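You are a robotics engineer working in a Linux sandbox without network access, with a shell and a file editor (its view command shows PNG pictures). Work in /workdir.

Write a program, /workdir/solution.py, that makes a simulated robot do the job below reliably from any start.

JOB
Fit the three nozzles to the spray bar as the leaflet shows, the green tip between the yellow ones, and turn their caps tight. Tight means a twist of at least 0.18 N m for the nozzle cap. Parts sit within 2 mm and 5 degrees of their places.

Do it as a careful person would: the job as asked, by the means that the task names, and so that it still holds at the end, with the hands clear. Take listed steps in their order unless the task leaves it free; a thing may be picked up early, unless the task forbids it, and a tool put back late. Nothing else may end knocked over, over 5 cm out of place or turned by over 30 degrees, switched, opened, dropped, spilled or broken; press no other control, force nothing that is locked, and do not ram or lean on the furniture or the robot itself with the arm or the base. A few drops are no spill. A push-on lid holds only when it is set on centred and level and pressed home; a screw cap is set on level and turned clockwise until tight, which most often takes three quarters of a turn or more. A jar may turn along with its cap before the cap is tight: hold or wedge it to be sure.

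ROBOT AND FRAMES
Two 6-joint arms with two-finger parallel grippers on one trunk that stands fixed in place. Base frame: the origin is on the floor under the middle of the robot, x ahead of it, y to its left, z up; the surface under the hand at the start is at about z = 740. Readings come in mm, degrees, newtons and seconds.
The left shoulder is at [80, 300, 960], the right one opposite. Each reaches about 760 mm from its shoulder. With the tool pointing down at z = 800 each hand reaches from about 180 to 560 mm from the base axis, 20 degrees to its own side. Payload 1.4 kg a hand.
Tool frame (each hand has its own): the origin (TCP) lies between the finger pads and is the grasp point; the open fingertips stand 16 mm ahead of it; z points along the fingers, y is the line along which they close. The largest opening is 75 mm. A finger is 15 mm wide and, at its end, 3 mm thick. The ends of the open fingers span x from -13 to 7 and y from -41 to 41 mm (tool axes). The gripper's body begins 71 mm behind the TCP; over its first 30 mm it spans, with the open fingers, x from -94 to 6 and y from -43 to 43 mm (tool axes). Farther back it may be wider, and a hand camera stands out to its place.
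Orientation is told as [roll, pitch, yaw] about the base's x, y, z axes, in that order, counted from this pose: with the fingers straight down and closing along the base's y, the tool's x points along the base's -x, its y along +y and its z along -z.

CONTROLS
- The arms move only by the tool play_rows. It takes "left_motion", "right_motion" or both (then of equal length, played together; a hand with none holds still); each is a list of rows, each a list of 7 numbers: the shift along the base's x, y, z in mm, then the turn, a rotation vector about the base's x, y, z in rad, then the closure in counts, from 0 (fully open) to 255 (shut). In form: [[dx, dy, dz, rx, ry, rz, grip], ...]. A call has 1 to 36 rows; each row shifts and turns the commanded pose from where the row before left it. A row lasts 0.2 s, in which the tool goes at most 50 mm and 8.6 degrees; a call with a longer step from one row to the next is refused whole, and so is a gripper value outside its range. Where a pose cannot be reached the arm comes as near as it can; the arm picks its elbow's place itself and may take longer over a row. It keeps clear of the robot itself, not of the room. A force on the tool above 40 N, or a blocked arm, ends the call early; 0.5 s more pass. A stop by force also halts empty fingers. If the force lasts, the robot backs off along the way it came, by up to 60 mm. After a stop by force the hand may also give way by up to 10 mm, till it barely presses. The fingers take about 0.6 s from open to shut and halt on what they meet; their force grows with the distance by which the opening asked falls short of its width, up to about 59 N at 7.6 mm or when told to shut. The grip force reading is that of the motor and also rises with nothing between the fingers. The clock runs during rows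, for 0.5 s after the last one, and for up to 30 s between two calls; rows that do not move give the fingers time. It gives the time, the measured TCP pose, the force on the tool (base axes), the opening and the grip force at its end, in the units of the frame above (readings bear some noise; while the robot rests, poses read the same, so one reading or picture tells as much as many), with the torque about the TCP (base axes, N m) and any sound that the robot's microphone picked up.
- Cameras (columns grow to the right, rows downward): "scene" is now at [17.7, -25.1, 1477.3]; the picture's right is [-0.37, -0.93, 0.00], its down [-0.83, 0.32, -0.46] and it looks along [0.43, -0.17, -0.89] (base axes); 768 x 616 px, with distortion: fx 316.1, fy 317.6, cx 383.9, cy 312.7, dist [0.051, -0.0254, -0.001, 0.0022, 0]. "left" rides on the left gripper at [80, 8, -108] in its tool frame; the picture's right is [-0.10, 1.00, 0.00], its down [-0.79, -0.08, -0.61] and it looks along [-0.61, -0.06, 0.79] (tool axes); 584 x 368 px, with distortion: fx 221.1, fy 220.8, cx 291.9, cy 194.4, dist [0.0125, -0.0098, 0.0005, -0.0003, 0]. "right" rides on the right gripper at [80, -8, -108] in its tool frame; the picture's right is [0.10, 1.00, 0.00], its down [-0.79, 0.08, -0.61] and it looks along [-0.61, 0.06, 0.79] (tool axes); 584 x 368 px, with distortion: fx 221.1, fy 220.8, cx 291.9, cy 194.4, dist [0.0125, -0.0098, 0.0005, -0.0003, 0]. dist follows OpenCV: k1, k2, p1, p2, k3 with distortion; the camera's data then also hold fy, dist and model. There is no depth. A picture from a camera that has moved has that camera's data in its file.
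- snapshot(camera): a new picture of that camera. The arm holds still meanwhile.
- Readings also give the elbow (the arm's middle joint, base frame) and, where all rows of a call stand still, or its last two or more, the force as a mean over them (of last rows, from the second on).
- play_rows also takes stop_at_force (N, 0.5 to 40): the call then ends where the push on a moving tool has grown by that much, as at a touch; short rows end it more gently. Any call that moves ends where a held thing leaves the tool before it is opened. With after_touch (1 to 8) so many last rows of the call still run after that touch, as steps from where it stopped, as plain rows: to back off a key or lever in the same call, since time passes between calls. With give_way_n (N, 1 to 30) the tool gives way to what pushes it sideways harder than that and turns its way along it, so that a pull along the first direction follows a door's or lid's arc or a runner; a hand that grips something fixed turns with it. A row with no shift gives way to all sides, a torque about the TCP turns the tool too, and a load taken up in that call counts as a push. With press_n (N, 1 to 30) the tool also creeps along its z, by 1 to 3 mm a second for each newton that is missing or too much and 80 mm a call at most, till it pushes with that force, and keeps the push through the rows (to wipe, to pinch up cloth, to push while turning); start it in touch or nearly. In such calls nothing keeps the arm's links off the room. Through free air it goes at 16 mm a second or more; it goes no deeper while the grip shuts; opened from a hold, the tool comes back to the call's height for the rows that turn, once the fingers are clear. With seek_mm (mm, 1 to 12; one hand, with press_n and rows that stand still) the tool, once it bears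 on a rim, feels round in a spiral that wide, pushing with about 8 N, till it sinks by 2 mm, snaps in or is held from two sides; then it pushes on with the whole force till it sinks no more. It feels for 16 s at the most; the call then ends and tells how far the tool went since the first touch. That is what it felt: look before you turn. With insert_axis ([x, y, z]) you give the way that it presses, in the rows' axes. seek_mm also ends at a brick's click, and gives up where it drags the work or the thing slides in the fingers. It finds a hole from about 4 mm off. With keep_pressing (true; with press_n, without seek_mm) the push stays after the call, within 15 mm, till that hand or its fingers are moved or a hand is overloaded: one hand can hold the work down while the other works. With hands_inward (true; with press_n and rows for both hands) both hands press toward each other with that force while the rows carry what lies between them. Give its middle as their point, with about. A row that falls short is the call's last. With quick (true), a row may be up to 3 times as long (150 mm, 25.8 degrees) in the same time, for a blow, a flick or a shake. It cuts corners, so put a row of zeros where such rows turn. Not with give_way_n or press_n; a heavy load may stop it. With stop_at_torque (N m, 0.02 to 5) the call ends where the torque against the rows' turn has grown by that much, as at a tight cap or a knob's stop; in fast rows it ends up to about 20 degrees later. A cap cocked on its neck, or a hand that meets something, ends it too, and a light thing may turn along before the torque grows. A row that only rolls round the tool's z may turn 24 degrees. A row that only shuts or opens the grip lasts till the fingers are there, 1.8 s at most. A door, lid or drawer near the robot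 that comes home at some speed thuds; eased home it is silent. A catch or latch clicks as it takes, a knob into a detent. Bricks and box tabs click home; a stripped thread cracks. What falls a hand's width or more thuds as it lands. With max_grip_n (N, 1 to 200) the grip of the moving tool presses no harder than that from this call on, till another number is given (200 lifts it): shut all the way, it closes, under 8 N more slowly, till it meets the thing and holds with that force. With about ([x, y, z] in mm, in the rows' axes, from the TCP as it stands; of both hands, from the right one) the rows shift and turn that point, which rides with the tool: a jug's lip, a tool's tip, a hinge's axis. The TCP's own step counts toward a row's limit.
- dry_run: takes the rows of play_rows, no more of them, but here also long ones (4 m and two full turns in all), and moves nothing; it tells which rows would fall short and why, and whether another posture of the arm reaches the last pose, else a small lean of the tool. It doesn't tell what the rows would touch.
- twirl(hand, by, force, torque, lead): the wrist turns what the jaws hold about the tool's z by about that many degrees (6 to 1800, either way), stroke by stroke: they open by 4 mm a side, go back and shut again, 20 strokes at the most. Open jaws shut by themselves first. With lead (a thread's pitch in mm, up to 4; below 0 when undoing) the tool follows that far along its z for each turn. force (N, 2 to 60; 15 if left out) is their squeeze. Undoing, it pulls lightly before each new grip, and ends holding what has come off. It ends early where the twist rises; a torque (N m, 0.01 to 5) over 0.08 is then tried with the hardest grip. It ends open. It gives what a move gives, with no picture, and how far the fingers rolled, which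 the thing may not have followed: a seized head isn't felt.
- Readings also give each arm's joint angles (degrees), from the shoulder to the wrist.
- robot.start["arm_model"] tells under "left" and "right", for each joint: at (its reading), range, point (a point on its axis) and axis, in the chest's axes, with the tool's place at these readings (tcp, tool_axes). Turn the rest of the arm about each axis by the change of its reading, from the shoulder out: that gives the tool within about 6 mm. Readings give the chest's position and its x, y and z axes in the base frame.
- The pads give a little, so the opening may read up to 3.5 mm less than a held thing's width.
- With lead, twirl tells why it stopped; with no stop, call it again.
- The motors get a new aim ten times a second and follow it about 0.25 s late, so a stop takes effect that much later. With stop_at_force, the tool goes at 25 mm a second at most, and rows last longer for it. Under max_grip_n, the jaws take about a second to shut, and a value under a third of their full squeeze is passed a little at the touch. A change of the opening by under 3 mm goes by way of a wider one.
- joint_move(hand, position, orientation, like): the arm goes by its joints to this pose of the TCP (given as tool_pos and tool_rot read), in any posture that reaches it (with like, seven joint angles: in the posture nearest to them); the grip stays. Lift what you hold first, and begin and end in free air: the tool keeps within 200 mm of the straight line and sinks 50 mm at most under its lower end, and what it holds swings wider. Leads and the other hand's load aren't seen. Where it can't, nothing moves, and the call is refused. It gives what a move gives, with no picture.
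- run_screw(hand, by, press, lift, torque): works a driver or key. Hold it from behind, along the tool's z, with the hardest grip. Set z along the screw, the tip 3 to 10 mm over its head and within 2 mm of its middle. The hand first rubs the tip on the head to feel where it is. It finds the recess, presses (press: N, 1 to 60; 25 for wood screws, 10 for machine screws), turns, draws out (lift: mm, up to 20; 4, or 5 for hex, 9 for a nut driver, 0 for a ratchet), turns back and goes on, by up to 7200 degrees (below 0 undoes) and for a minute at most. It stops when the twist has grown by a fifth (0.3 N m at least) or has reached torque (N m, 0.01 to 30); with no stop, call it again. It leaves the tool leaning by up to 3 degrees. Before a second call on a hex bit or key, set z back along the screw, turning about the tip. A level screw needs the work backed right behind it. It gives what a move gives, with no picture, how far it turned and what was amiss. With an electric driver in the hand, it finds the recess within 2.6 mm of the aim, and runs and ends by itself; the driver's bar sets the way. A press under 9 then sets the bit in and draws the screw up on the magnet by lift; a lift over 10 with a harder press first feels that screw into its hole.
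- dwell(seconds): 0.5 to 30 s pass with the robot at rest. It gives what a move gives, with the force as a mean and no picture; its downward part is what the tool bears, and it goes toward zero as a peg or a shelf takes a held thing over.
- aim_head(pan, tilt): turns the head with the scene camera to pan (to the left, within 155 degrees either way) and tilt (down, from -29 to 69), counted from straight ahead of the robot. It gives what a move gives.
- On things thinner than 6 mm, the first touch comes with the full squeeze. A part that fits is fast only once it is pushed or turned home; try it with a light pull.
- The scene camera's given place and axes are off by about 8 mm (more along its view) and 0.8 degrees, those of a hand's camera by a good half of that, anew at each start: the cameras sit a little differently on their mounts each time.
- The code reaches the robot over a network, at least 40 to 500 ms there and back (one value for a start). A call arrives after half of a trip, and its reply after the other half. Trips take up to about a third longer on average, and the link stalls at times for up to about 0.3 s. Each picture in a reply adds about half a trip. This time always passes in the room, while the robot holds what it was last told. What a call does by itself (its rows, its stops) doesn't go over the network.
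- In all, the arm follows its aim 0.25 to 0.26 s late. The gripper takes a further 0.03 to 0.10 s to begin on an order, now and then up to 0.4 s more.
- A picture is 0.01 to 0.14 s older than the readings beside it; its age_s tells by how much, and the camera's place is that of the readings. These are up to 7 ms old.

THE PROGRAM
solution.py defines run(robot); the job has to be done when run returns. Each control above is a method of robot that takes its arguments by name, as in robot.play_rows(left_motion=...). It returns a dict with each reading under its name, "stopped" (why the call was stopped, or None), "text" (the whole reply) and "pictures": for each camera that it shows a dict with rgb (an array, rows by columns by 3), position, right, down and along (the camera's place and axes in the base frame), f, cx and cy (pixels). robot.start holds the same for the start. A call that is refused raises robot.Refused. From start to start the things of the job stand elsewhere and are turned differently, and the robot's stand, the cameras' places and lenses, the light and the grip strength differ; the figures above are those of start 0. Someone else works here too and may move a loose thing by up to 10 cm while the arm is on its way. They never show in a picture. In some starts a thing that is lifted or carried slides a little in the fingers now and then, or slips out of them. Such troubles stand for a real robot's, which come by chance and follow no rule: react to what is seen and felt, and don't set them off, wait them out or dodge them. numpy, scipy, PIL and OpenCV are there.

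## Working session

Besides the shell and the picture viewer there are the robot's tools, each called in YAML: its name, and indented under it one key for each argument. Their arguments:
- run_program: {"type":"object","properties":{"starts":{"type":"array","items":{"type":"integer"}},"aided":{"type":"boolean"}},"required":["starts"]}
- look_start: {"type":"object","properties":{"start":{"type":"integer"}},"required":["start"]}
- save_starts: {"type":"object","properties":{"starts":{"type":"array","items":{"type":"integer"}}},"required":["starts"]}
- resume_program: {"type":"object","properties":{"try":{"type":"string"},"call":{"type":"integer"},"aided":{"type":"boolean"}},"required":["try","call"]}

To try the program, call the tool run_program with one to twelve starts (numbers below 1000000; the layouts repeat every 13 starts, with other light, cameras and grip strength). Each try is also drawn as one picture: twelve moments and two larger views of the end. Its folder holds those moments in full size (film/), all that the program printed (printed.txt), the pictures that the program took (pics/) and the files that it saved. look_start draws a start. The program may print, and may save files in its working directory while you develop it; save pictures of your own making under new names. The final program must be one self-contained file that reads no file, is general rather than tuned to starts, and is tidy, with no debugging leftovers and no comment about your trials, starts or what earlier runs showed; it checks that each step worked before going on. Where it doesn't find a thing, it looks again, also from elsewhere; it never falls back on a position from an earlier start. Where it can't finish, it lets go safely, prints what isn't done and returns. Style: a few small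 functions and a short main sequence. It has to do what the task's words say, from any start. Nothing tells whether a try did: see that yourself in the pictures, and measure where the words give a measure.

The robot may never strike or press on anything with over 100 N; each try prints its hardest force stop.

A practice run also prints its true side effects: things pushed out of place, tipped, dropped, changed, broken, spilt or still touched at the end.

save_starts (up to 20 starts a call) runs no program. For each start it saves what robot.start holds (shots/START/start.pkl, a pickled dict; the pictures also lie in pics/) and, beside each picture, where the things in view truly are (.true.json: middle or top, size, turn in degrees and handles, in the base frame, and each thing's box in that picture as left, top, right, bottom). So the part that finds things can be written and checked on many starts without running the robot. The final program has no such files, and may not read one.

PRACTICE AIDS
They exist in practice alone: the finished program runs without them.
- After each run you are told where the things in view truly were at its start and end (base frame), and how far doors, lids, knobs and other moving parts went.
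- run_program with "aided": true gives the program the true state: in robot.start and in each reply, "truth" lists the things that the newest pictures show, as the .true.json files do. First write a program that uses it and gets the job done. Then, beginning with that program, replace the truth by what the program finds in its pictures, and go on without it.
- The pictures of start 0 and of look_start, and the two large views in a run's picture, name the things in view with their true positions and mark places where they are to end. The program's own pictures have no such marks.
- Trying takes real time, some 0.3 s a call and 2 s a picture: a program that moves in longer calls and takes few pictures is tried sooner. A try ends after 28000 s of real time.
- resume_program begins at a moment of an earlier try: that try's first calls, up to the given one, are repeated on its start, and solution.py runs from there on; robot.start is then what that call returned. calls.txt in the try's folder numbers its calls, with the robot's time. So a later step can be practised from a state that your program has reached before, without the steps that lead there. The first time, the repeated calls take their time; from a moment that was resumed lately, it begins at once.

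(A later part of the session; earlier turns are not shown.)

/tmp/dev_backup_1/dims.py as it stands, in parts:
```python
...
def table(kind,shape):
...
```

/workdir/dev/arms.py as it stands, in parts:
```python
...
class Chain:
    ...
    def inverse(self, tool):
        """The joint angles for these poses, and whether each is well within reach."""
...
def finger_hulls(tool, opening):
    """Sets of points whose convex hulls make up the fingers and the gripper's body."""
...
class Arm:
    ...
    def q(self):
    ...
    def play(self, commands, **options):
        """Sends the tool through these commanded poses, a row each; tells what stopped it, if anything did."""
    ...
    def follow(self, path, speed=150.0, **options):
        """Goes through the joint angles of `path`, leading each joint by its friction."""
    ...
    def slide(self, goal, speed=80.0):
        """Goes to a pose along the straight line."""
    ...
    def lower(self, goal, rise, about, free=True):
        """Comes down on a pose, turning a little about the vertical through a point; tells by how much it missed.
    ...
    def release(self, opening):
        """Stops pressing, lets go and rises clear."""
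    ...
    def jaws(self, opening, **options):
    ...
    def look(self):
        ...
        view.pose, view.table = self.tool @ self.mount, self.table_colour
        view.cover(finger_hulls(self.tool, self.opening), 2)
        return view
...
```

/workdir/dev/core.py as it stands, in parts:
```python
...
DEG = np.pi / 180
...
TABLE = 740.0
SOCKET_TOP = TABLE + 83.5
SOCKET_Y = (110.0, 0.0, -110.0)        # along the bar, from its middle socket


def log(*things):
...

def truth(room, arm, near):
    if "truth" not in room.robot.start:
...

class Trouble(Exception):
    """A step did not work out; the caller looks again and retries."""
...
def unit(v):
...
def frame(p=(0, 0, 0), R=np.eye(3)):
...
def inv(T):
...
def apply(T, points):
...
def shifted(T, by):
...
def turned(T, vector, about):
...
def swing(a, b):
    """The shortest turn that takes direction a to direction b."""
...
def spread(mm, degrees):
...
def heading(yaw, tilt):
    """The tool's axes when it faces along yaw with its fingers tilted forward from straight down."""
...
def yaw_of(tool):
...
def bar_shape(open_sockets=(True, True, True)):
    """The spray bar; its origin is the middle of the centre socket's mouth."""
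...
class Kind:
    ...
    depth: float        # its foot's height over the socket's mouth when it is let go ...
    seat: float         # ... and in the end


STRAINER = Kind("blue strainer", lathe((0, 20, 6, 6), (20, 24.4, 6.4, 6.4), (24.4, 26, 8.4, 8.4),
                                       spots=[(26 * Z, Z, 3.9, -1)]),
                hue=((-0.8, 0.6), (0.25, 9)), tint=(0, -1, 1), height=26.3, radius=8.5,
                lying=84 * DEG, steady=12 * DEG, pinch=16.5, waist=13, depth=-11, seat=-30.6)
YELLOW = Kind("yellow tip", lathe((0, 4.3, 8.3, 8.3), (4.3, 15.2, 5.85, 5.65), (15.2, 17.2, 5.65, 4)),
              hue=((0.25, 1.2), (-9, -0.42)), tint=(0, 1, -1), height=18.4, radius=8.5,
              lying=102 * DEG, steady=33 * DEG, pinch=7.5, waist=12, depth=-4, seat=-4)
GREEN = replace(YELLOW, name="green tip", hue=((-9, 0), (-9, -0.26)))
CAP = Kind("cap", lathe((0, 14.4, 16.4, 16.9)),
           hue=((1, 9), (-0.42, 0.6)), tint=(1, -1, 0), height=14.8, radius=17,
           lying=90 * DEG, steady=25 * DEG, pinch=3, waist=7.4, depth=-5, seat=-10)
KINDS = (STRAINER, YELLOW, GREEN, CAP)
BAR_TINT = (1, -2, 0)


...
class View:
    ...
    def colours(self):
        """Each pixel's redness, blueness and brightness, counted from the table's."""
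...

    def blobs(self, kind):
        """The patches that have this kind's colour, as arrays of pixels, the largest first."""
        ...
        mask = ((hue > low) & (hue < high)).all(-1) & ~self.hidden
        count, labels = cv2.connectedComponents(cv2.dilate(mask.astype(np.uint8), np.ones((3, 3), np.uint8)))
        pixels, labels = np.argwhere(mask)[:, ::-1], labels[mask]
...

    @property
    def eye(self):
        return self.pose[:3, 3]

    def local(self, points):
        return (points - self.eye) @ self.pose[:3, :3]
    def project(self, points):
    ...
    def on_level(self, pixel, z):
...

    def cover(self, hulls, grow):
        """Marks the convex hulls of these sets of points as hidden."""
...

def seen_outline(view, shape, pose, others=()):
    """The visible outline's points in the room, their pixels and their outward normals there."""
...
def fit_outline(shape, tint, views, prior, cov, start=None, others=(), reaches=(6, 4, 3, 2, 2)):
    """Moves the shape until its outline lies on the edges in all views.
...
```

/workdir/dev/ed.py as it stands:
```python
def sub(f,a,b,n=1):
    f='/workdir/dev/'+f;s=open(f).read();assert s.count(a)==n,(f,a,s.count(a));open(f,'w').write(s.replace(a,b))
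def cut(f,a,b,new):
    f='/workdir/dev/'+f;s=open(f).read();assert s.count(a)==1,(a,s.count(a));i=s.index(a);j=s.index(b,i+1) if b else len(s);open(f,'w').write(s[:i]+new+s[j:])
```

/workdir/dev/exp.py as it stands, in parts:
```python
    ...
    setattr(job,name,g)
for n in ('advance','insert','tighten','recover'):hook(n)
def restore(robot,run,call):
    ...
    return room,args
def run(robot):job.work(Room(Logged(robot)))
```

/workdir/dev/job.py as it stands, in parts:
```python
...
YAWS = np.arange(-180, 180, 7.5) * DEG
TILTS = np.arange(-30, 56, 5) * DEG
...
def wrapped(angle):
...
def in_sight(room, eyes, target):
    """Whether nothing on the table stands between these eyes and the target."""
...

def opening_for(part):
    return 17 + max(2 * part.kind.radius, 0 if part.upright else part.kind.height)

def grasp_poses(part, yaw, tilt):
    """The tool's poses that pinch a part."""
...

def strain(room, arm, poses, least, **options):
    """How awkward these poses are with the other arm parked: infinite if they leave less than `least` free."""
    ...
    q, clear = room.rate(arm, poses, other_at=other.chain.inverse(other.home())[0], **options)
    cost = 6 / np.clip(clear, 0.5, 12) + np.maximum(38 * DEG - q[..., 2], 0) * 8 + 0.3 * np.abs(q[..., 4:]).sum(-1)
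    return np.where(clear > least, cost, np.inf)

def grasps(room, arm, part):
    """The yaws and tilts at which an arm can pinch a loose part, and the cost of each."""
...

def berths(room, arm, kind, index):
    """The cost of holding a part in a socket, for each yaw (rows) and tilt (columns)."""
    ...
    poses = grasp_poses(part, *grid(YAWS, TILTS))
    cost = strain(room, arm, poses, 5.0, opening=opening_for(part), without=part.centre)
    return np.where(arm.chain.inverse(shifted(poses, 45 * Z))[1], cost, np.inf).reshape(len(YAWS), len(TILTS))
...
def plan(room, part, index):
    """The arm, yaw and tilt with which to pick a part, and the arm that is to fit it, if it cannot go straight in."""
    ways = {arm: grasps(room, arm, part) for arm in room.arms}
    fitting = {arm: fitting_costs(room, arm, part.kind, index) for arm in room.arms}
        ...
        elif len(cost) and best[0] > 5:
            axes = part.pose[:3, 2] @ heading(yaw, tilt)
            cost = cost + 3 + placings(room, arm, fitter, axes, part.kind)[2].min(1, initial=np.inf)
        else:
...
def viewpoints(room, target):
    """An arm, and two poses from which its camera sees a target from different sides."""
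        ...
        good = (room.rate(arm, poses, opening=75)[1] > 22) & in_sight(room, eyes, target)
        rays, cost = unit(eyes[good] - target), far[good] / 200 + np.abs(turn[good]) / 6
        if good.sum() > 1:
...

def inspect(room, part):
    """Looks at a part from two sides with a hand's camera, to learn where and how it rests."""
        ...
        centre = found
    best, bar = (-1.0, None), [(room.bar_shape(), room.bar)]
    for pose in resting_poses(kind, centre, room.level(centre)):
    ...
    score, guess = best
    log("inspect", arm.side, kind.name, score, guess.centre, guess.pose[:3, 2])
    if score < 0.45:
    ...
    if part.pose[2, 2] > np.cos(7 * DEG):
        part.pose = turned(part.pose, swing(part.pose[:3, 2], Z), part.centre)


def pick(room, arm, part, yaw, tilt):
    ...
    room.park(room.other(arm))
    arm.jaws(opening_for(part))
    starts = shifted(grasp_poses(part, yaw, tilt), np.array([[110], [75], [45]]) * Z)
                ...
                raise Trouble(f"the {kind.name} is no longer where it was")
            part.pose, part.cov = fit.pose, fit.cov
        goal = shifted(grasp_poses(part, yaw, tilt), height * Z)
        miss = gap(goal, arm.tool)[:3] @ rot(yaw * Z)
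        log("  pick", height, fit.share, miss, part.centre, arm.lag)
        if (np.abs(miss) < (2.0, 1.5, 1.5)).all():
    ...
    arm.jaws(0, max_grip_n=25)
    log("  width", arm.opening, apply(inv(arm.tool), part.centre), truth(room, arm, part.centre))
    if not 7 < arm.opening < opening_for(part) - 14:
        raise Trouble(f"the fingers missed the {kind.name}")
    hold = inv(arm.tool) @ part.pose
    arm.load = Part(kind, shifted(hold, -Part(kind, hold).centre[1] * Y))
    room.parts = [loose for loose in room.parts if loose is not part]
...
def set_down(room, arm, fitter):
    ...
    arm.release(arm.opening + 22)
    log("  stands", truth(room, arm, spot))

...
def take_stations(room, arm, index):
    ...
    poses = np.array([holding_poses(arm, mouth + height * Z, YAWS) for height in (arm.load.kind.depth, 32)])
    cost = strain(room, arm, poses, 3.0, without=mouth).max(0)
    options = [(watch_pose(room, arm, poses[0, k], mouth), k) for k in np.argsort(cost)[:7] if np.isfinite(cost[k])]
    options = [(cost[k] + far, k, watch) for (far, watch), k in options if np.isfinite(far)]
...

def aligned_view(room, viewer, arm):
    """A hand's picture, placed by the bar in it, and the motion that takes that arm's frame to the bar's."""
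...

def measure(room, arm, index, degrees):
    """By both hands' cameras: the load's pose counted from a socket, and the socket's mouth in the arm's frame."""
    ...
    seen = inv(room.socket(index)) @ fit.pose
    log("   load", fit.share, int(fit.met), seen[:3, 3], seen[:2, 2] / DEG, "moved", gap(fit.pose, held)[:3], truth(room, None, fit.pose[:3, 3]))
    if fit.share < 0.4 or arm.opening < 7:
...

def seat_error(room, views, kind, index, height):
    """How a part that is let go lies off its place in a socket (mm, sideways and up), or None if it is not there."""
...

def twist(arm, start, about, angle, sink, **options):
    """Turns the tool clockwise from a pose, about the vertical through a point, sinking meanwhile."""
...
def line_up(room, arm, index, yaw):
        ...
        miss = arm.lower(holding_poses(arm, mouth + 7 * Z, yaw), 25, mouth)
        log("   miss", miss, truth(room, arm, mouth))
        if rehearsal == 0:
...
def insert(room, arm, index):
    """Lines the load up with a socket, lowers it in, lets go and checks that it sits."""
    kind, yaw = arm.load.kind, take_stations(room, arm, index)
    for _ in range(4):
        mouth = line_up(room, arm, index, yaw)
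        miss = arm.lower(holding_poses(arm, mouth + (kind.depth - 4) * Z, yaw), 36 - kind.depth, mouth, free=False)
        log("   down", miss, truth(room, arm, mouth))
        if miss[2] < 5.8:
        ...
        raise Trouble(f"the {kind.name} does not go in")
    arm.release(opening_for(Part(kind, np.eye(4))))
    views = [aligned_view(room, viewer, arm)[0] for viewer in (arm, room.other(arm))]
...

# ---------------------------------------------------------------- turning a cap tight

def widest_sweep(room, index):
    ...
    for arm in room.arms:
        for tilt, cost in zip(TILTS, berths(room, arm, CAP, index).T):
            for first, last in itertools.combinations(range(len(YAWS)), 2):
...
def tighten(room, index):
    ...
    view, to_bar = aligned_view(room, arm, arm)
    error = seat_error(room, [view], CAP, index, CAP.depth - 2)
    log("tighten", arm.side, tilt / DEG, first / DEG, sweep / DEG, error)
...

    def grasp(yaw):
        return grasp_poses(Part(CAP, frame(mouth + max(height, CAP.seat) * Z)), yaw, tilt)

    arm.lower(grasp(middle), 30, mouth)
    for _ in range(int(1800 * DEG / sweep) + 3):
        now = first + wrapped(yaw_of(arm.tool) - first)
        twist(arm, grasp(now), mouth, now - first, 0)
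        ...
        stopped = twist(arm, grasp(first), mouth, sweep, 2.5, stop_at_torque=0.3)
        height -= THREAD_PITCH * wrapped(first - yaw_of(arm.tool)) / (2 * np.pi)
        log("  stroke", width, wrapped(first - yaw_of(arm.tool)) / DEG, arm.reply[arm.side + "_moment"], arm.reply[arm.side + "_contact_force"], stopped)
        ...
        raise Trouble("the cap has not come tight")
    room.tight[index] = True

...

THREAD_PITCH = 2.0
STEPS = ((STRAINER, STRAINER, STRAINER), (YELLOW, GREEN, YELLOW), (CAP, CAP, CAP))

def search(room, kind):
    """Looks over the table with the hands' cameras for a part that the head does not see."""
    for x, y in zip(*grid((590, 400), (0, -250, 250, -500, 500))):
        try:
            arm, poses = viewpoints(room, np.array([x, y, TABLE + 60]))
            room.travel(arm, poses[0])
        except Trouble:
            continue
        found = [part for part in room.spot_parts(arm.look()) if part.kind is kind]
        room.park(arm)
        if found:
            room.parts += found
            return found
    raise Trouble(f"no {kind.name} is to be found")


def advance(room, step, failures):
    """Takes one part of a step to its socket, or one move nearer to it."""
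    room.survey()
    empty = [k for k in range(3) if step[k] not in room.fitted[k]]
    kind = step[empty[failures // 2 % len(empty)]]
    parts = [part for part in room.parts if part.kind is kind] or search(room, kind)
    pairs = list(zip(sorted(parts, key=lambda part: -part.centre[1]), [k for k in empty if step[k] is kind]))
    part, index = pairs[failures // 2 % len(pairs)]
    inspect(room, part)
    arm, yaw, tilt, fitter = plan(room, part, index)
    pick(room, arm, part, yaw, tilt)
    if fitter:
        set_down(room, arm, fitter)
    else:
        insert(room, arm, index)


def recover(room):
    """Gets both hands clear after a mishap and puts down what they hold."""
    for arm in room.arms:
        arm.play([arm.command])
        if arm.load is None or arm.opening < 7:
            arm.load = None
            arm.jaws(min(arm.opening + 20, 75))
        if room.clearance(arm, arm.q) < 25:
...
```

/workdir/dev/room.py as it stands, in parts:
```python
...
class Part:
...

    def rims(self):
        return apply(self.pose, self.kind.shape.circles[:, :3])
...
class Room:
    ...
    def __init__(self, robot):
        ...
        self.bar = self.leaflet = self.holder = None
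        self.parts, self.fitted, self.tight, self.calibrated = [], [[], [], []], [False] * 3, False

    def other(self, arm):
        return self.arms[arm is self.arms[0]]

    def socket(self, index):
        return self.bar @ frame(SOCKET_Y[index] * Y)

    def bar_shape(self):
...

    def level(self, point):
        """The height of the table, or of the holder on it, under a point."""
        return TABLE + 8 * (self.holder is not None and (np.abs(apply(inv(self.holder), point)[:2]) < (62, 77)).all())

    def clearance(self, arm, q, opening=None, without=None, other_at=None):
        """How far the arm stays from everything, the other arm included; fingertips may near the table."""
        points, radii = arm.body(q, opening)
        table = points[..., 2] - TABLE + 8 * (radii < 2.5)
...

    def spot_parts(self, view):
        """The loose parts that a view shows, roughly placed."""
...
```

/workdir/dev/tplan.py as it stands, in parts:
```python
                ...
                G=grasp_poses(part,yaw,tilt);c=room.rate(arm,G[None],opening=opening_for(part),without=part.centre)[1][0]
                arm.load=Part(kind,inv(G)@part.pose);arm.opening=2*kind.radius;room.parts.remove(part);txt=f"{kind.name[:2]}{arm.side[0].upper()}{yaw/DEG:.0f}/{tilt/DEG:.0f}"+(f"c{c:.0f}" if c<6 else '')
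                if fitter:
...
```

View /workdir/z.png

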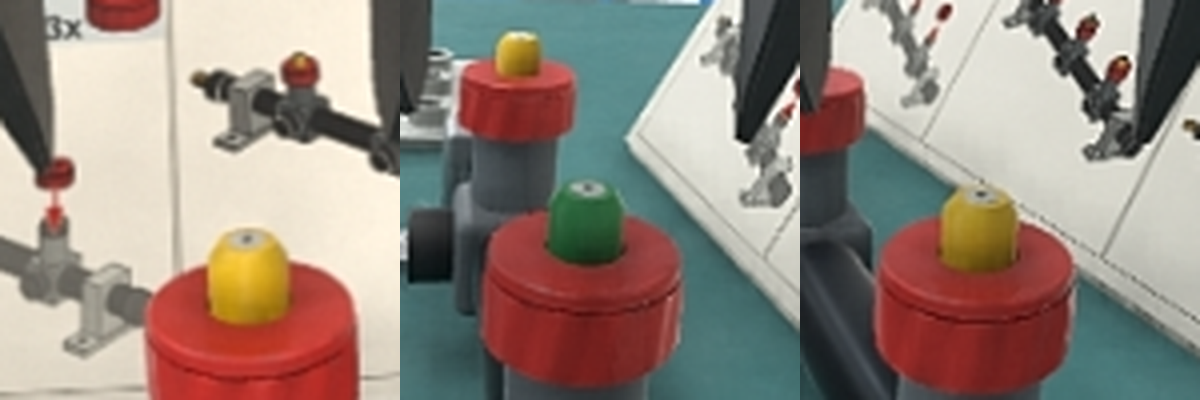

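```bash
cd /workdir/dev; cp core.py core_v1.txt; cp job.py job_v1.txt; cp room.py room_v1.txt; cp arms.py arms_v1.txt; cat > e.py <<'E'
from ed import *
# ---- core
cut('core.py','def truth(room','class Trouble','''def truth(room, near):
    return " ".join(f"<{t['name'][:6]} {t['centre']} t{t['tilt']} y{t['yaw']}>" for t in room.robot._truth
                    if np.linalg.norm(np.array(t['centre'][:2]) - near[:2]) < 30 and 'holder' not in t['name'])


''')
sub('core.py','''SOCKET_Y = (110.0, 0.0, -110.0)        # along the bar, from its middle socket
''','''SOCKET_Y = (110.0, 0.0, -110.0)        # along the bar, from its middle socket
THREAD_PITCH = 2.0
''')
sub('core.py','''    seat: float         # ... and in the end
''','''    seat: float         # ... and in the end

    @property
    def opening(self):
        return 2 * self.radius + 18
''')
sub('core.py','''KINDS = (STRAINER, YELLOW, GREEN, CAP)
''','''KINDS = (STRAINER, YELLOW, GREEN, CAP)
STEPS = ((STRAINER, STRAINER, STRAINER), (YELLOW, GREEN, YELLOW), (CAP, CAP, CAP))      # as on the leaflet
''')
cut('core.py','    def blobs(self, kind):','        count, labels','''    def blobs(self, kind, ignored=()):
        """The patches that have this kind's colour, as arrays of pixels, the largest first."""
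        hue, (low, high) = self.colours()[..., :2], np.transpose(kind.hue)
        mask = ((hue > low) & (hue < high)).all(-1) & ~self.hidden & ~self.shadow(ignored)
''')
cut('core.py','    def cover(self, hulls, grow):','def seen_outline','''    def shadow(self, hulls):
        """A mask of the convex hulls of these sets of points, with a small margin."""
        mask = np.zeros(self.hidden.shape, np.uint8)
        for points in hulls:
            points = points[self.local(points)[:, 2] > 5]
            if len(points):
                cv2.fillConvexPoly(mask, cv2.convexHull(self.project(points).round().astype(np.int32)), 1)
        return cv2.dilate(mask, np.ones((5, 5), np.uint8)) > 0


''')
sub('arms.py','view.cover(finger_hulls(self.tool, self.opening), 2)','view.hidden = view.shadow(finger_hulls(self.tool, self.opening))')
# ---- room
sub('room.py','''        self.parts, self.fitted, self.tight, self.calibrated = [], [[], [], []], [False] * 3, False
''','''        self.parts, self.fitted, self.tight, self.calibrated = [], [[], [], []], [False] * 3, False
        self.unsure = None      # a kind and a socket's index, while it is open whether such a part sits there
        self.setbacks, self.random = 0, np.random.default_rng(0)

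    def varied(self, cost):
        """After setbacks, costs get some play, so that the next attempt differs from the last."""
        return cost + 0.3 * min(self.setbacks, 4) * self.random.random(np.shape(cost))
''')
cut('room.py','    def level(self, point):','    def clearance','''    def level(self, point):
        """The height of what a part at this point rests on: a socket's mouth, the holder or the table."""
        if point[2] > SOCKET_TOP - 15:
            return SOCKET_TOP - 3
        return TABLE + 8 * (self.holder is not None and (np.abs(apply(inv(self.holder), point)[:2]) < (62, 77)).all())

''')
cut('room.py','    def spot_parts(self, view):','                area =','''    def spot_parts(self, view, level=TABLE):
        """The loose parts that a view shows, roughly placed."""
        barb, parts = block(self.bar, (0, 232, -49), (7, 22, 7)), []
        for kind in KINDS:
            fitted = [block(self.socket(k), 4 * Z, 15 * Z, kind.radius + 1) for k in range(3) if kind in self.fitted[k]]
            for pixels in view.blobs(kind, map(corners, self.leaflet_solids() + [barb] + fitted)):
                centre = view.on_level(pixels.mean(0), level + kind.height / 2 + 2)
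''')
# ---- job
cut('job.py','def opening_for(part):','def grasp_poses','')
cut('job.py','def grasps(room, arm, part):','def berths','''def grasps(room, arm, part, least):
    """The yaws and tilts at which an arm can pinch a loose part, and the cost of each."""
    part, axis = part.on_level(room.level(part.centre)), part.pose[:3, 2]
    line = np.arctan2(axis[1], axis[0]) if part.lying else 0.0
    yaw, tilt = grid(line + YAWS, TILTS)
    poses = shifted(grasp_poses(part, yaw, tilt), np.array([0, 18, 45])[:, None, None] * Z)
    cost = strain(room, arm, poses, least, opening=part.kind.opening, without=part.centre).max(0)
    good = np.isfinite(cost)
    hidden = ~in_sight(room, (poses[:, good] @ arm.mount)[..., :3, 3], part.centre)
    askew = 8 * np.sin(2 * (yaw[good] - line)) ** 2 * part.lying
    return yaw[good], tilt[good], room.varied(cost[good] + 0.5 * hidden.sum(0) + askew)


''')
sub('room.py','''    def rims(self):''','''    @property
    def lying(self):
        return abs(self.pose[2, 2]) < 0.7

    def rims(self):''')
sub('job.py','cost = strain(room, arm, poses, 5.0, opening=opening_for(part), without=part.centre)','cost = strain(room, arm, poses, 5.0, opening=kind.opening, without=part.centre)')
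sub('job.py','''    cost = 6 / np.clip(clear, 0.5, 12) +''','''    cost = 6 / np.clip(clear, 1, 12) + 2 * np.maximum(1 - clear, 0) +''')
sub('job.py','''cost = 6 / np.clip(clear, 1, 12) + 2 * np.maximum(1 - clear, 0) + np.maximum(38 * DEG - q[..., 2], 0) * 8 + 0.3 * np.abs(q[..., 4:]).sum(-1)
''','''cost = 6 / np.clip(clear, 1, 12) + 3 * np.maximum(1 - clear, 0)
    cost += 8 * np.maximum(38 * DEG - q[..., 2], 0) + 0.3 * np.abs(q[..., 4:]).sum(-1)
''')
sub('job.py','ways = {arm: grasps(room, arm, part) for arm in room.arms}','ways = {arm: grasps(room, arm, part) for arm in room.arms}')
sub('job.py','def grasps(room, arm, part, least):','def grasps(room, arm, part):')
sub('job.py','cost = strain(room, arm, poses, least, opening=part.kind.opening','cost = strain(room, arm, poses, -2.0, opening=part.kind.opening')
sub('job.py','''            axes = part.pose[:3, 2] @ heading(yaw, tilt)
''','''            few = np.argsort(cost)[:250]
            yaw, tilt, cost = yaw[few], tilt[few], cost[few]
            axes = np.array([squared(part, way).pose[:3, 2] for way in yaw])
            axes = np.einsum("ni,nij->nj", axes, heading(yaw, tilt))
''')
sub('job.py','def strain(room','''def squared(part, yaw, endwise=None):
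    """A part as fingers that face along yaw will turn it when they shut: a lying one along or across them."""
    if not part.lying:
        return part
    off = (yaw - np.arctan2(part.pose[1, 2], part.pose[0, 2]) + np.pi / 2) % np.pi - np.pi / 2
    endwise = abs(off) > 55 * DEG if endwise is None else endwise
    return Part(part.kind, turned(part.pose, (off - endwise * np.copysign(np.pi / 2, off)) * Z, part.centre))


def strain(room''')
sub('job.py','''rays, cost = unit(eyes[good] - target), far[good] / 200 + np.abs(turn[good]) / 6''','''rays, cost = unit(eyes[good] - target), room.varied(far[good] / 200 + np.abs(turn[good]) / 6)''')
cut('job.py','def inspect(room, part):','    best, bar = (-1.0','''def views_of(room, target):
    """A hand's pictures of a target from two sides."""
    arm, poses = viewpoints(room, target)
    room.park(room.other(arm))
    arm.jaws(75)
    views = []
    for pose in poses:
        room.travel(arm, pose)
        views.append(arm.look())
    return views


def identify(room, part, views):
    """Learns from close views where and how a part rests; tells whether it is there at all."""
    kind, centre = part.kind, part.centre
    for view in views:
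        near = [seen.centre for seen in room.spot_parts(view, room.level(centre)) if seen.kind is kind]
        found = min(near, key=lambda seen: np.linalg.norm(seen - centre), default=np.inf)
        if np.linalg.norm(found - centre) > 28:
            return False
        centre = found
''')
sub('job.py','log("inspect", arm.side, kind.name, score, guess.centre, guess.pose[:3, 2])','log("inspect", kind.name, score, guess.centre, guess.pose[:3, 2], truth(room, guess.centre))')
sub('job.py','''swing(part.pose[:3, 2], Z), part.centre)
''','''swing(part.pose[:3, 2], Z), part.centre)
    return True
''')
sub('job.py','arm.jaws(opening_for(part))','arm.jaws(kind.opening)')
sub('job.py','''            part.pose, part.cov = fit.pose, fit.cov
''','''            part.pose, part.cov = fit.pose, fit.cov
            log("  seen", fit.share, part.centre)
''')
sub('job.py','log("  pick", height, fit.share, miss, part.centre, arm.lag)','log("  pick", height, miss, arm.lag)')
sub('job.py','truth(room, arm, part.centre))','truth(room, part.centre))')
sub('job.py','''    if not 7 < arm.opening < opening_for(part) - 14:''','''    if not 7 < arm.opening < kind.opening - 3:''')
sub('job.py','''    hold = inv(arm.tool) @ part.pose
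''','''    hold = inv(arm.tool) @ squared(part, yaw, abs(arm.opening - kind.height) < 1.5).pose
''')
sub('job.py','log("  stands", truth(room, arm, spot))','log("  stands", truth(room, spot))')
sub('job.py','''    cost = strain(room, arm, poses, 3.0, without=mouth).max(0)
''','''    cost = room.varied(strain(room, arm, poses, 3.0, without=mouth).max(0))
''')
cut('job.py','def aligned_view(room','def measure','''def place_by_bar(room, view, others=()):
    """Sets a hand's picture right by the bar in it; tells the motion that takes that arm's frame to the bar's."""
    fit = room.sight_bar(view, others)
    if fit.share < 0.4 or fit.met < 25:
        raise Trouble("a hand's camera does not find the bar")
    to_bar = room.bar @ inv(fit.pose)
    view.pose = to_bar @ view.pose
    return to_bar


def aligned_view(room, viewer, arm):
    """A picture of what `arm` does at the bar, placed by the bar, and the motion that placed it."""
    view = viewer.look()
    view.hidden |= view.shadow(finger_hulls(arm.tool, arm.opening))
    return view, place_by_bar(room, view, [(arm.load.kind.shape, arm.tool @ arm.load.pose)] if arm.load else [])


''')
sub('job.py','truth(room, None, fit.pose[:3, 3])','truth(room, fit.pose[:3, 3])')
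cut('job.py','def seat_error(','def twist','''def seated_height(room, views, kind, index, guess):
    """The height of a part's foot over its socket's mouth; infinite unless it is there, centred and level."""
    socket = room.socket(index)
    if kind is STRAINER:      # it sinks in, so its colour must show in the mouth and nowhere above
        reaches = [[np.linalg.norm(views[0].on_level(pixel, socket[2, 3]) - socket[:3, 3]) for pixel in pixels]
                   for pixels in views[0].blobs(kind) if len(pixels) > 8]
        reach = [np.percentile(far, 95) for far in reaches if min(far) < 7]
        log("   seat reach", np.array(reach))
        return kind.seat if reach and max(reach) < 11.5 else np.inf
    fit = fit_outline(kind.shape, kind.tint, views, socket @ frame(guess * Z), spread((1, 1, 3), 3),
                      others=[(room.bar_shape(), room.bar)])
    part = Part(kind, inv(socket) @ fit.pose)
    log("   seat fit", fit.share, fit.met, part.centre - kind.height / 2 * Z, fit.pose[:2, 2] / DEG)
    centred = fit.share > 0.5 and np.hypot(*part.centre[:2]) < 2 and part.pose[2, 2] > np.cos(6 * DEG)
    return part.centre[2] - kind.height / 2 if centred else np.inf


''')
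sub('job.py','log("   miss", miss, truth(room, arm, mouth))','log("   miss", miss, truth(room, mouth))')
sub('job.py','log("   down", miss, truth(room, arm, mouth))','log("   down", miss, truth(room, mouth))')
sub('job.py','''    kind, yaw = arm.load.kind, take_stations(room, arm, index)
''','''    kind = arm.load.kind
    room.unsure = kind, index
    yaw = take_stations(room, arm, index)
''')
cut('job.py','    arm.release(opening_for(Part','# ---------------------------------------------------------------- turning','''    arm.release(kind.opening)
    views = [aligned_view(room, viewer, arm)[0] for viewer in (arm, room.other(arm))]
    if seated_height(room, views, kind, index, kind.depth) > kind.depth + 2:
        raise Trouble(f"the {kind.name} does not sit in its socket")
    log("  seated", truth(room, mouth))
    room.fitted[index].append(kind)
    room.unsure = None


def review(room):
    """Looks whether a part that was lost or let go at a socket sits there, and takes it off if it is perched."""
    kind, index = room.unsure
    room.survey()
    part = Part(kind, room.socket(index) @ frame(-3 * Z))
    views = views_of(room, part.centre)
    for view in views:
        place_by_bar(room, view)
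    room.unsure = None
    if seated_height(room, views, kind, index, max(kind.depth - 2, kind.seat)) < kind.depth + 2:
        room.fitted[index].append(kind)
    elif identify(room, part, views) and np.hypot(*apply(inv(room.socket(index)), part.centre)[:2]) < 15:
        room.unsure = kind, index
        deliver(room, part, index)
    log("review", kind.name, index, len(room.fitted[index]), truth(room, part.centre))


def deliver(room, part, index):
    """Picks a part and fits it, or sets it down where and how it can be fitted from."""
    arm, yaw, tilt, fitter = plan(room, part, index)
    pick(room, arm, part, yaw, tilt)
    if fitter:
        set_down(room, arm, fitter)
    else:
        insert(room, arm, index)


''')
sub('job.py','''    room.unsure = None
    if seated_height(room, views, kind, index, max(kind.depth - 2, kind.seat)) < kind.depth + 2:
        room.fitted[index].append(kind)
    elif identify(room, part, views) and np.hypot(*apply(inv(room.socket(index)), part.centre)[:2]) < 15:
        room.unsure = kind, index
        deliver(room, part, index)
''','''    if seated_height(room, views, kind, index, max(kind.depth - 2, kind.seat)) < kind.depth + 2:
        room.fitted[index].append(kind)
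    elif identify(room, part, views) and np.hypot(*apply(inv(room.socket(index)), part.centre)[:2]) < 15:
        deliver(room, part, index)
    room.unsure = None
''')
sub('job.py','for tilt, cost in zip(TILTS, berths(room, arm, CAP, index).T):','for tilt, cost in zip(TILTS, room.varied(berths(room, arm, CAP, index).T)):')
cut('job.py','    error = seat_error(room, [view], CAP','    def grasp(yaw)','''    mouth, height = apply(inv(to_bar), socket[:3, 3]), seated_height(room, [view], CAP, index, CAP.depth - 2)
    log("tighten", arm.side, tilt / DEG, first / DEG, sweep / DEG, height)
    if height > CAP.depth + 2.5:
        room.fitted[index].remove(CAP)
        room.unsure = CAP, index
        raise Trouble("the cap is not on its socket")

''')
sub('job.py','''    arm.lower(grasp(middle), 30, mouth)
''','''    arm.lower(grasp(middle), 30, mouth)
    stops = 0
''')
cut('job.py','        height -= THREAD_PITCH','    room.tight[index] = True','''        angle = wrapped(first - yaw_of(arm.tool))
        height -= THREAD_PITCH * angle / (2 * np.pi)
        log("  stroke", width, angle / DEG, arm.reply[arm.side + "_moment"], arm.reply[arm.side + "_contact_force"], (stopped or "")[:60], truth(room, mouth)[-28:])
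        arm.jaws(52)
        stops = (stops * (angle < 30 * DEG) + 1) * ("torque" in (stopped or ""))
        if stops == 2:
            break
    arm.slide(shifted(arm.tool, 40 * Z), 60)
    if seated_height(room, [aligned_view(room, arm, arm)[0]], CAP, index, CAP.seat) > CAP.seat + 1 or stops < 2:
        raise Trouble("the cap has not come tight")
    log("  tight", truth(room, mouth))
''')
cut('job.py','THREAD_PITCH = 2.0',None,'''def search(room, kind):
    """Looks with the hands' cameras, first along the bar, for a part that the head does not see."""
    spots = [apply(room.bar, (x, y, -70)) for x, y in zip(*grid((32, -10), (55, -55, 138, -138)))]
    spots += [np.array([x, y, TABLE + 40]) for x, y in zip(*grid((620, 400), (0, -250, 250, -500, 500)))]
    for spot in spots:
        try:
            found = [part for view in views_of(room, spot) for part in room.spot_parts(view) if part.kind is kind]
        except Trouble:
            continue
        if found:
            room.parts.append(found[0])
            return found[:1]
    raise Trouble(f"no {kind.name} is to be found")


def advance(room, step):
    """Takes one part of a step to its socket, or one move nearer to it. After setbacks, the others get their turn."""
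    room.survey()
    empty, turn = [k for k in range(3) if step[k] not in room.fitted[k]], room.setbacks // 2
    kind = step[empty[turn % len(empty)]]
    parts = sorted((part for part in room.parts if part.kind is kind), key=lambda part: -part.centre[1])
    parts, sockets = parts or search(room, kind), [k for k in empty if step[k] is kind]
    part, index = parts[turn % len(parts)], sockets[turn % len(parts) % len(sockets)]
    if not identify(room, part, views_of(room, part.centre)):
        raise Trouble(f"the {kind.name} is no longer where it was")
    deliver(room, part, index)


def recover(room):
    """Gets both hands clear after a mishap and puts down what they hold."""
    for arm in room.arms:
        arm.play([arm.command] * 5)
        if arm.load is None or arm.opening < 7:
            arm.load = None
            arm.jaws(min(arm.opening + 20, 75))
        if room.clearance(arm, arm.q) < 25:
            arm.follow([arm.chain.inverse(shifted(arm.tool, 40 * Z))[0]], 60)
    for arm in room.arms:
        if arm.load:
            set_down(room, arm, arm)


def left_to_do(room):
    """What is not done yet, in words."""
    places = ("left", "middle", "right")
    return ([f"fit the {places[k]} {step[k].name}" for step in STEPS for k in range(3) if step[k] not in room.fitted[k]]
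            + [f"tighten the {places[k]} cap" for k in range(3) if not room.tight[k]])


def next_move(room):
    """Does the next thing in the leaflet's order."""
    steps = [step for step in STEPS if any(kind not in fitted for kind, fitted in zip(step, room.fitted))]
    if not room.calibrated:
        room.calibrate()
    elif room.unsure:
        review(room)
    elif steps:
        advance(room, steps[0])
    else:
        tighten(room, room.tight.index(False))


def attempt(room, move, *arguments):
    """Tells whether a move went well, and says why if it did not."""
    try:
        move(room, *arguments)
    except (Trouble, room.robot.Refused) as trouble:
        print("Setback:", trouble)
        log("TROUBLE", trouble)
        return False
    return True


def work(room):
    for _ in range(60):
        if not left_to_do(room) or room.setbacks > 9:
            break
        if attempt(room, next_move):
            room.setbacks = 0
        else:
            room.setbacks += 1
            any(attempt(room, recover) for _ in range(3))
    attempt(room, Room.park, *room.arms)
    print("Not done: " + ", ".join(left_to_do(room)) if left_to_do(room) else "All three nozzles are fitted and tight.")
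''')
E
python3 e.py && grep -n "opening_for\|seat_error\|\.cover(\|inspect(" core.py arms.py room.py job.py; cat > log.py <<'E'
import time,pickle, numpy as np
class Logged:
    """records every call with its arguments and reply"""
    def __init__(s,robot):
        s._r=robot;s.start=robot.start;s.Refused=robot.Refused;s._f=open('log.pkl','wb');s._n=0;s._two=[];s._truth=[]
        pickle.dump(('start',{},dict(robot.start)),s._f)
    def note(s,tag,**kw):
        pickle.dump(('note',dict(tag=tag,**kw),{}),s._f);s._f.flush()
    def __getattr__(s,name):
        f=getattr(s._r,name)
        def call(**kw):
            r=f(**kw);s._n+=1;r['wall']=time.time()
            if name=='snapshot':s._two=(s._two+[r.get('truth') or []])[-2:];s._truth=list({str(t['centre']):t for T in s._two for t in T}.values())
            elif r.get('truth'):s._truth=r['truth'];s._two=[]
            pickle.dump((name,kw,dict(r,n=s._n)),s._f);s._f.flush()
            return r
        return call
def load(path):
    out=[]
    with open(path,'rb') as f:
        while True:
            try: out.append(pickle.load(f))
            except (EOFError,pickle.UnpicklingError): return out
E
sed -i "s/for n in ('advance','insert','tighten','recover')/for n in ('advance','insert','tighten','recover','review')/" exp.py; sed -i 's/opening_for(part)/kind.opening/' tplan.py; sed -i 's/arm.load=Part(kind,inv(G)@part.pose)/arm.load=Part(kind,inv(G)@squared(part,yaw).pose)/' tplan.py; time python3 tplan.py 14 15 17 23 24
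```

```text
1 -100 blL0/40=0:1.7 blR52/40=1:1.7 blR45/40=2:1.7 yeR-344/50c3>(290,-50,22) yeL-22/40=0:1.7 grL0/45=1:1.7 yeR45/40=2:1.7 caR0/40=0:1.7 caR-7/40=1:1.7 caR-30/40=2:1.7 | [('l', 40, 105), ('r', 40, 105), ('r', 40, 105)] 17
2 -50 blL34/40>(335,50,85) blL-15/40=0:1.7 blL-22/40=1:1.7 blR-36/-30c5>(290,50,5) blR60/40=2:1.7 yeL0/40=0:1.7 grL0/40=1:1.7 yeL-7/55=2:1.5 caR7/40=0:1.7 caR7/40=1:1.7 caR-15/40=2:1.7 | [('l', 40, 105), ('r', 40, 105), ('r', 40, 105)] 23
4 -100 blL0/40=0:1.7 blL-15/45c5=1:1.7 blR38/25c1=2:1.7 yeL-38/40=0:1.7 grL7/45=1:1.7 yeR52/40=2:1.7 caR-15/40=0:1.7 caR-22/40=1:1.7 caR-30/40=2:1.7 | [('l', 40, 105), ('r', 40, 105), ('r', 40, 105)] 14
10 0 blL-7/40=0:1.7 blL-15/45=1:1.7 blR45/40=2:1.7 yeL7/40=0:1.7 grL-36/45c5>(425,250,102) grL-8/-5>(335,50,102) grR-42/-30c5>(290,50,22) grL-45/40=1:1.7 yeR52/40=2:1.7 caL-52/40=0:1.7 caR0/40=1:1.7 caR-7/40=2:1.7 | [('l', 40, 105), ('r', 40, 105), ('r', 40, 105)] 32
11 100 blL-15/25=0:1.7 blL-30/40=1:1.7 blL-15/40=2:1.7 yeL15/40=0:1.7 grL84/25>(425,350,101) grL-347/50>(290,-50,21) grL-60/40=1:1.7 yeL7/40=2:1.7 caL-52/40=0:1.7 caR-7/45=1:1.7 caR7/40=2:1.7 | [('l', 40, 105), ('l', 40, 105), ('r', 40, 105)] 21
real	2m7.785s
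user	2m5.827s
sys	0m1.187s
```

```bash
cd /workdir/dev; cat > e.py <<'E'
from ed import *
sub('job.py','''        if arm.load:
            set_down(room, arm, arm)
''','''        if arm.load:
            room.unsure = None
            set_down(room, arm, arm)
''')
cut('exp.py','def run(robot)',None,'''def torque_test(room,index):
    arm,tilt,first,sweep=widest_sweep(room,index);socket=room.socket(index);arm.jaws(52)
    room.travel(arm,grasp_poses(Part(CAP,socket@frame(32*Z)),first,tilt));view,to_bar=aligned_view(room,arm,arm);mouth=apply(inv(to_bar),socket[:3,3])
    g=grasp_poses(Part(CAP,frame(mouth+CAP.seat*Z)),first,tilt);arm.lower(g,30,mouth);arm.jaws(0,max_grip_n=200)
    for a in range(2,60,2):
        arm.follow([arm.chain.inverse(turned(g,-a*DEG*Z,mouth))[0]]);r=arm.reply
        log('torque',a,wrapped(first-yaw_of(arm.tool))/DEG,r[arm.side+'_moment'],r[arm.side+'_grip_force'],truth(room,mouth)[-28:],r['stopped'],[l for l in r['text'].split('\\n') if 'sound' in l])
        if 'crack' in r['text']:break
    arm.release(52);room.park(arm)
def run(robot):
    room=Room(Logged(robot));job.work(room)
    if os.path.exists('/workdir/dev/DO_TORQUE') and all(room.tight):
        os.remove('/workdir/dev/DO_TORQUE');torque_test(room,1)
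''')
E
python3 e.py; touch DO_TORQUE
```

```text
(no output)
```

run_program:
  starts: [30,31,37,28,29,38]
  aided: true

```text
start 30: the program ran to its end; ended at 1397 s after 583 calls; force stops 0; side effects: none; picture: runs/018_start30/film.png
truly, at the start (base frame, mm): blue strainer middle [627.0, 8.0, 753.0], turned 45.0 degrees; yellow nozzle tip middle [353.0, 98.0, 757.0], turned -155.0 degrees; blue strainer middle [512.0, 285.0, 753.0], turned -42.0 degrees; green nozzle tip middle [414.0, 331.0, 749.0], turned -85.0 degrees; blue strainer middle [580.0, -37.0, 753.0], turned -22.0 degrees; yellow nozzle tip middle [360.0, 45.0, 757.0], turned -10.0 degrees; nozzle cap middle [429.0, -427.0, 748.0], turned 22.0 degrees; nozzle cap middle [369.0, -491.0, 748.0], turned 12.0 degrees; nozzle cap middle [532.0, -402.0, 748.0], turned -95.0 degrees; nozzle parts holder middle [372.0, 124.0, 749.0], turned -74.0 degrees
truly, at the end (base frame, mm): yellow nozzle tip middle [540.0, 10.0, 829.0], turned -180.0 degrees; green nozzle tip middle [540.0, -100.0, 829.0], turned -131.0 degrees; yellow nozzle tip middle [539.0, -210.0, 829.0], turned -47.0 degrees; nozzle cap middle [540.0, -100.0, 821.0], turned 54.0 degrees; nozzle cap middle [540.0, -210.0, 821.0], turned 41.0 degrees; nozzle cap middle [540.0, 10.0, 821.0], turned -61.0 degrees
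All three nozzles are fitted and tight.

start 31: the program ran to its end; ended at 2424 s after 1412 calls; force stops 0; side effects: none; picture: runs/018_start31/film.png
truly, at the start (base frame, mm): blue strainer middle [507.0, 160.0, 759.0], turned -177.0 degrees; yellow nozzle tip middle [362.0, 246.0, 757.0], turned -87.0 degrees; blue strainer middle [400.0, 111.0, 753.0], turned 164.0 degrees; green nozzle tip middle [363.0, 444.0, 749.0], turned 89.0 degrees; blue strainer middle [506.0, 47.0, 753.0], turned -171.0 degrees; yellow nozzle tip middle [349.0, 186.0, 759.0], turned 60.0 degrees; nozzle cap middle [377.0, -248.0, 748.0], turned -15.0 degrees; nozzle cap middle [385.0, -381.0, 748.0], turned 27.0 degrees; nozzle cap middle [452.0, -195.0, 748.0], turned 18.0 degrees; nozzle parts holder middle [394.0, 248.0, 749.0], turned -87.0 degrees
truly, at the end (base frame, mm): green nozzle tip middle [540.0, 0.0, 829.0], turned 37.0 degrees; blue strainer middle [540.0, -111.0, 806.0], turned 162.0 degrees; yellow nozzle tip middle [605.0, -70.0, 748.0], turned 89.0 degrees; nozzle cap middle [540.0, 0.0, 827.0], turned -22.0 degrees; nozzle cap middle [540.0, 110.0, 827.0], turned 89.0 degrees; nozzle cap middle [289.0, 51.0, 748.0], turned -69.0 degrees; nozzle parts holder middle [394.0, 248.0, 749.0], turned -87.0 degrees
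Setback: the cap is no longer where it was
Setback: the cap does not go in
Setback: the cap does not go in
Setback: the left arm did not get there: it fell short
Setback: the cap does not go in
Setback: the cap does not go in
Setback: the right arm did not get there: it fell short
Setback: the right arm did not get there: it fell short
Setback: the right arm did not get there: it fell short
Setback: the left arm did not get there: it fell short
Setback: the right arm did not get there: it fell short
Setback: the right arm did not get there: it fell short
Setback: the right arm did not get there: it fell short
Setback: the right arm did not get there: it fell short
Setback: a hand's camera does not find the bar
Setback: the cap does not go in
Setback: the cap does not go in
Setback: the left arm did not get there: it fell short
Not done: fit the right cap, tighten the left cap, tighten the middle cap, tighten the right cap

start 37: the program ran to its end; ended at 1345 s after 685 calls; force stops 0; side effects: none; picture: runs/018_start37/film.png
truly, at the start (base frame, mm): blue strainer middle [501.0, 44.0, 753.0], turned -38.0 degrees; yellow nozzle tip middle [534.0, 424.0, 757.0], turned -105.0 degrees; blue strainer middle [436.0, 89.0, 753.0], turned 71.0 degrees; green nozzle tip middle [544.0, 529.0, 747.0], turned -6.0 degrees; blue strainer middle [607.0, 161.0, 753.0], turned 46.0 degrees; yellow nozzle tip middle [505.0, 358.0, 757.0], turned -81.0 degrees; nozzle cap middle [481.0, -109.0, 748.0], turned -104.0 degrees; nozzle cap middle [497.0, -249.0, 748.0], turned -119.0 degrees; nozzle cap middle [629.0, -211.0, 748.0], turned 176.0 degrees
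truly, at the end (base frame, mm): yellow nozzle tip middle [540.0, 210.0, 829.0], turned -130.0 degrees; green nozzle tip middle [540.0, 100.0, 829.0], turned 0.0 degrees; yellow nozzle tip middle [540.0, -10.0, 829.0], turned -119.0 degrees; nozzle cap middle [540.0, 210.0, 821.0], turned -81.0 degrees; nozzle cap middle [540.0, -10.0, 821.0], turned -109.0 degrees; nozzle cap middle [540.0, 100.0, 821.0], turned -152.0 degrees; nozzle parts holder middle [564.0, 416.0, 749.0], turned -105.0 degrees
Setback: the right arm did not get there: it fell short
Setback: the cap is no longer where it was
Setback: a hand's camera does not find the bar
All three nozzles are fitted and tight.

start 28: the program ran to its end; ended at 1336 s after 706 calls; force stops 0; side effects: none; picture: runs/018_start28/film.png
truly, at the start (base frame, mm): blue strainer middle [480.0, 185.0, 753.0], turned -137.0 degrees; yellow nozzle tip middle [581.0, 293.0, 757.0], turned -62.0 degrees; blue strainer middle [663.0, 396.0, 747.0], turned 124.0 degrees; green nozzle tip middle [397.0, 308.0, 749.0], turned 110.0 degrees; blue strainer middle [444.0, 138.0, 753.0], turned 169.0 degrees; yellow nozzle tip middle [604.0, 249.0, 757.0], turned -62.0 degrees; nozzle cap middle [384.0, -278.0, 748.0], turned -95.0 degrees; nozzle cap middle [442.0, -409.0, 748.0], turned -5.0 degrees; nozzle cap middle [470.0, -251.0, 748.0], turned -108.0 degrees; spray bar leaflet middle [716.0, -133.0, 873.0], turned -97.0 degrees
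truly, at the end (base frame, mm): yellow nozzle tip middle [540.0, 60.0, 829.0], turned -72.0 degrees; green nozzle tip middle [540.0, -50.0, 829.0], turned 65.0 degrees; yellow nozzle tip middle [540.0, -160.0, 829.0], turned -109.0 degrees; nozzle cap middle [540.0, -50.0, 821.0], turned -90.0 degrees; nozzle cap middle [540.0, -160.0, 821.0], turned 7.0 degrees; nozzle cap middle [540.0, 60.0, 821.0], turned -107.0 degrees; nozzle parts holder middle [608.0, 309.0, 749.0], turned -62.0 degrees
Setback: the yellow tip is no longer where it was
Setback: the cap is no longer where it was
All three nozzles are fitted and tight.

start 29: the program ran to its end; ended at 1486 s after 648 calls; force stops 0; side effects: none; picture: runs/018_start29/film.png
truly, at the start (base frame, mm): blue strainer middle [491.0, -55.0, 753.0], turned 43.0 degrees; yellow nozzle tip middle [562.0, 206.0, 757.0], turned -93.0 degrees; blue strainer middle [686.0, 26.0, 753.0], turned -42.0 degrees; green nozzle tip middle [379.0, 170.0, 749.0], turned -147.0 degrees; blue strainer middle [474.0, -132.0, 753.0], turned -155.0 degrees; yellow nozzle tip middle [493.0, -15.0, 749.0], turned -91.0 degrees; nozzle cap middle [397.0, -440.0, 748.0], turned -97.0 degrees; nozzle cap middle [610.0, -596.0, 748.0], turned -124.0 degrees; nozzle cap middle [458.0, -361.0, 748.0], turned 81.0 degrees; nozzle parts holder middle [594.0, 204.0, 749.0], turned -93.0 degrees
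truly, at the end (base frame, mm): yellow nozzle tip middle [540.0, -40.0, 829.0], turned -117.0 degrees; green nozzle tip middle [540.0, -150.0, 829.0], turned 159.0 degrees; yellow nozzle tip middle [540.0, -260.0, 829.0], turned -98.0 degrees; nozzle cap middle [540.0, -150.0, 821.0], turned -101.0 degrees; nozzle cap middle [540.0, -260.0, 821.0], turned -99.0 degrees; nozzle cap middle [540.0, -40.0, 821.0], turned 106.0 degrees
Setback: the cap is not on its socket
All three nozzles are fitted and tight.

start 38: the program ran to its end; ended at 1049 s after 501 calls; force stops 0; side effects: none; picture: runs/018_start38/film.png
truly, at the start (base frame, mm): blue strainer middle [486.0, -12.0, 753.0], turned -108.0 degrees; yellow nozzle tip middle [405.0, 252.0, 757.0], turned -62.0 degrees; blue strainer middle [628.0, 187.0, 753.0], turned 12.0 degrees; green nozzle tip middle [382.0, 296.0, 757.0], turned -62.0 degrees; blue strainer middle [433.0, -159.0, 753.0], turned 124.0 degrees; yellow nozzle tip middle [468.0, 37.0, 749.0], turned -102.0 degrees; nozzle cap middle [472.0, -384.0, 748.0], turned -106.0 degrees; nozzle cap middle [341.0, -353.0, 748.0], turned 68.0 degrees; nozzle cap middle [673.0, -377.0, 748.0], turned -79.0 degrees; nozzle parts holder middle [433.0, 267.0, 749.0], turned -62.0 degrees; spray bar leaflet middle [714.0, -61.0, 873.0], turned -93.0 degrees
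truly, at the end (base frame, mm): blue strainer middle [540.0, -100.0, 806.0], turned -116.0 degrees; yellow nozzle tip middle [540.0, 10.0, 829.0], turned -85.0 degrees; green nozzle tip middle [382.0, 296.0, 757.0], turned -62.0 degrees; yellow nozzle tip middle [540.0, -210.0, 829.0], turned -131.0 degrees; nozzle cap middle [472.0, -384.0, 748.0], turned -106.0 degrees; nozzle cap middle [341.0, -353.0, 748.0], turned 68.0 degrees; nozzle cap middle [673.0, -377.0, 748.0], turned -79.0 degrees; nozzle parts holder middle [433.0, 267.0, 749.0], turned -62.0 degrees
Setback: the green tip is no longer where it was
Setback: the green tip is no longer where it was
Setback: the green tip is no longer where it was
Setback: the green tip is no longer where it was
Setback: the green tip is no longer where it was
Setback: the green tip is no longer where it was
Setback: the green tip is no longer where it was
Setback: the green tip is no longer where it was
Setback: the green tip is no longer where it was
Setback: the green tip is no longer where it was
Setback: the green tip is no longer where it was
Setback: the green tip is no longer where it was
Not done: fit the middle green tip, fit the left cap, fit the middle cap, fit the right cap, tighten the left cap, tighten the middle cap, tighten the right cap
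```

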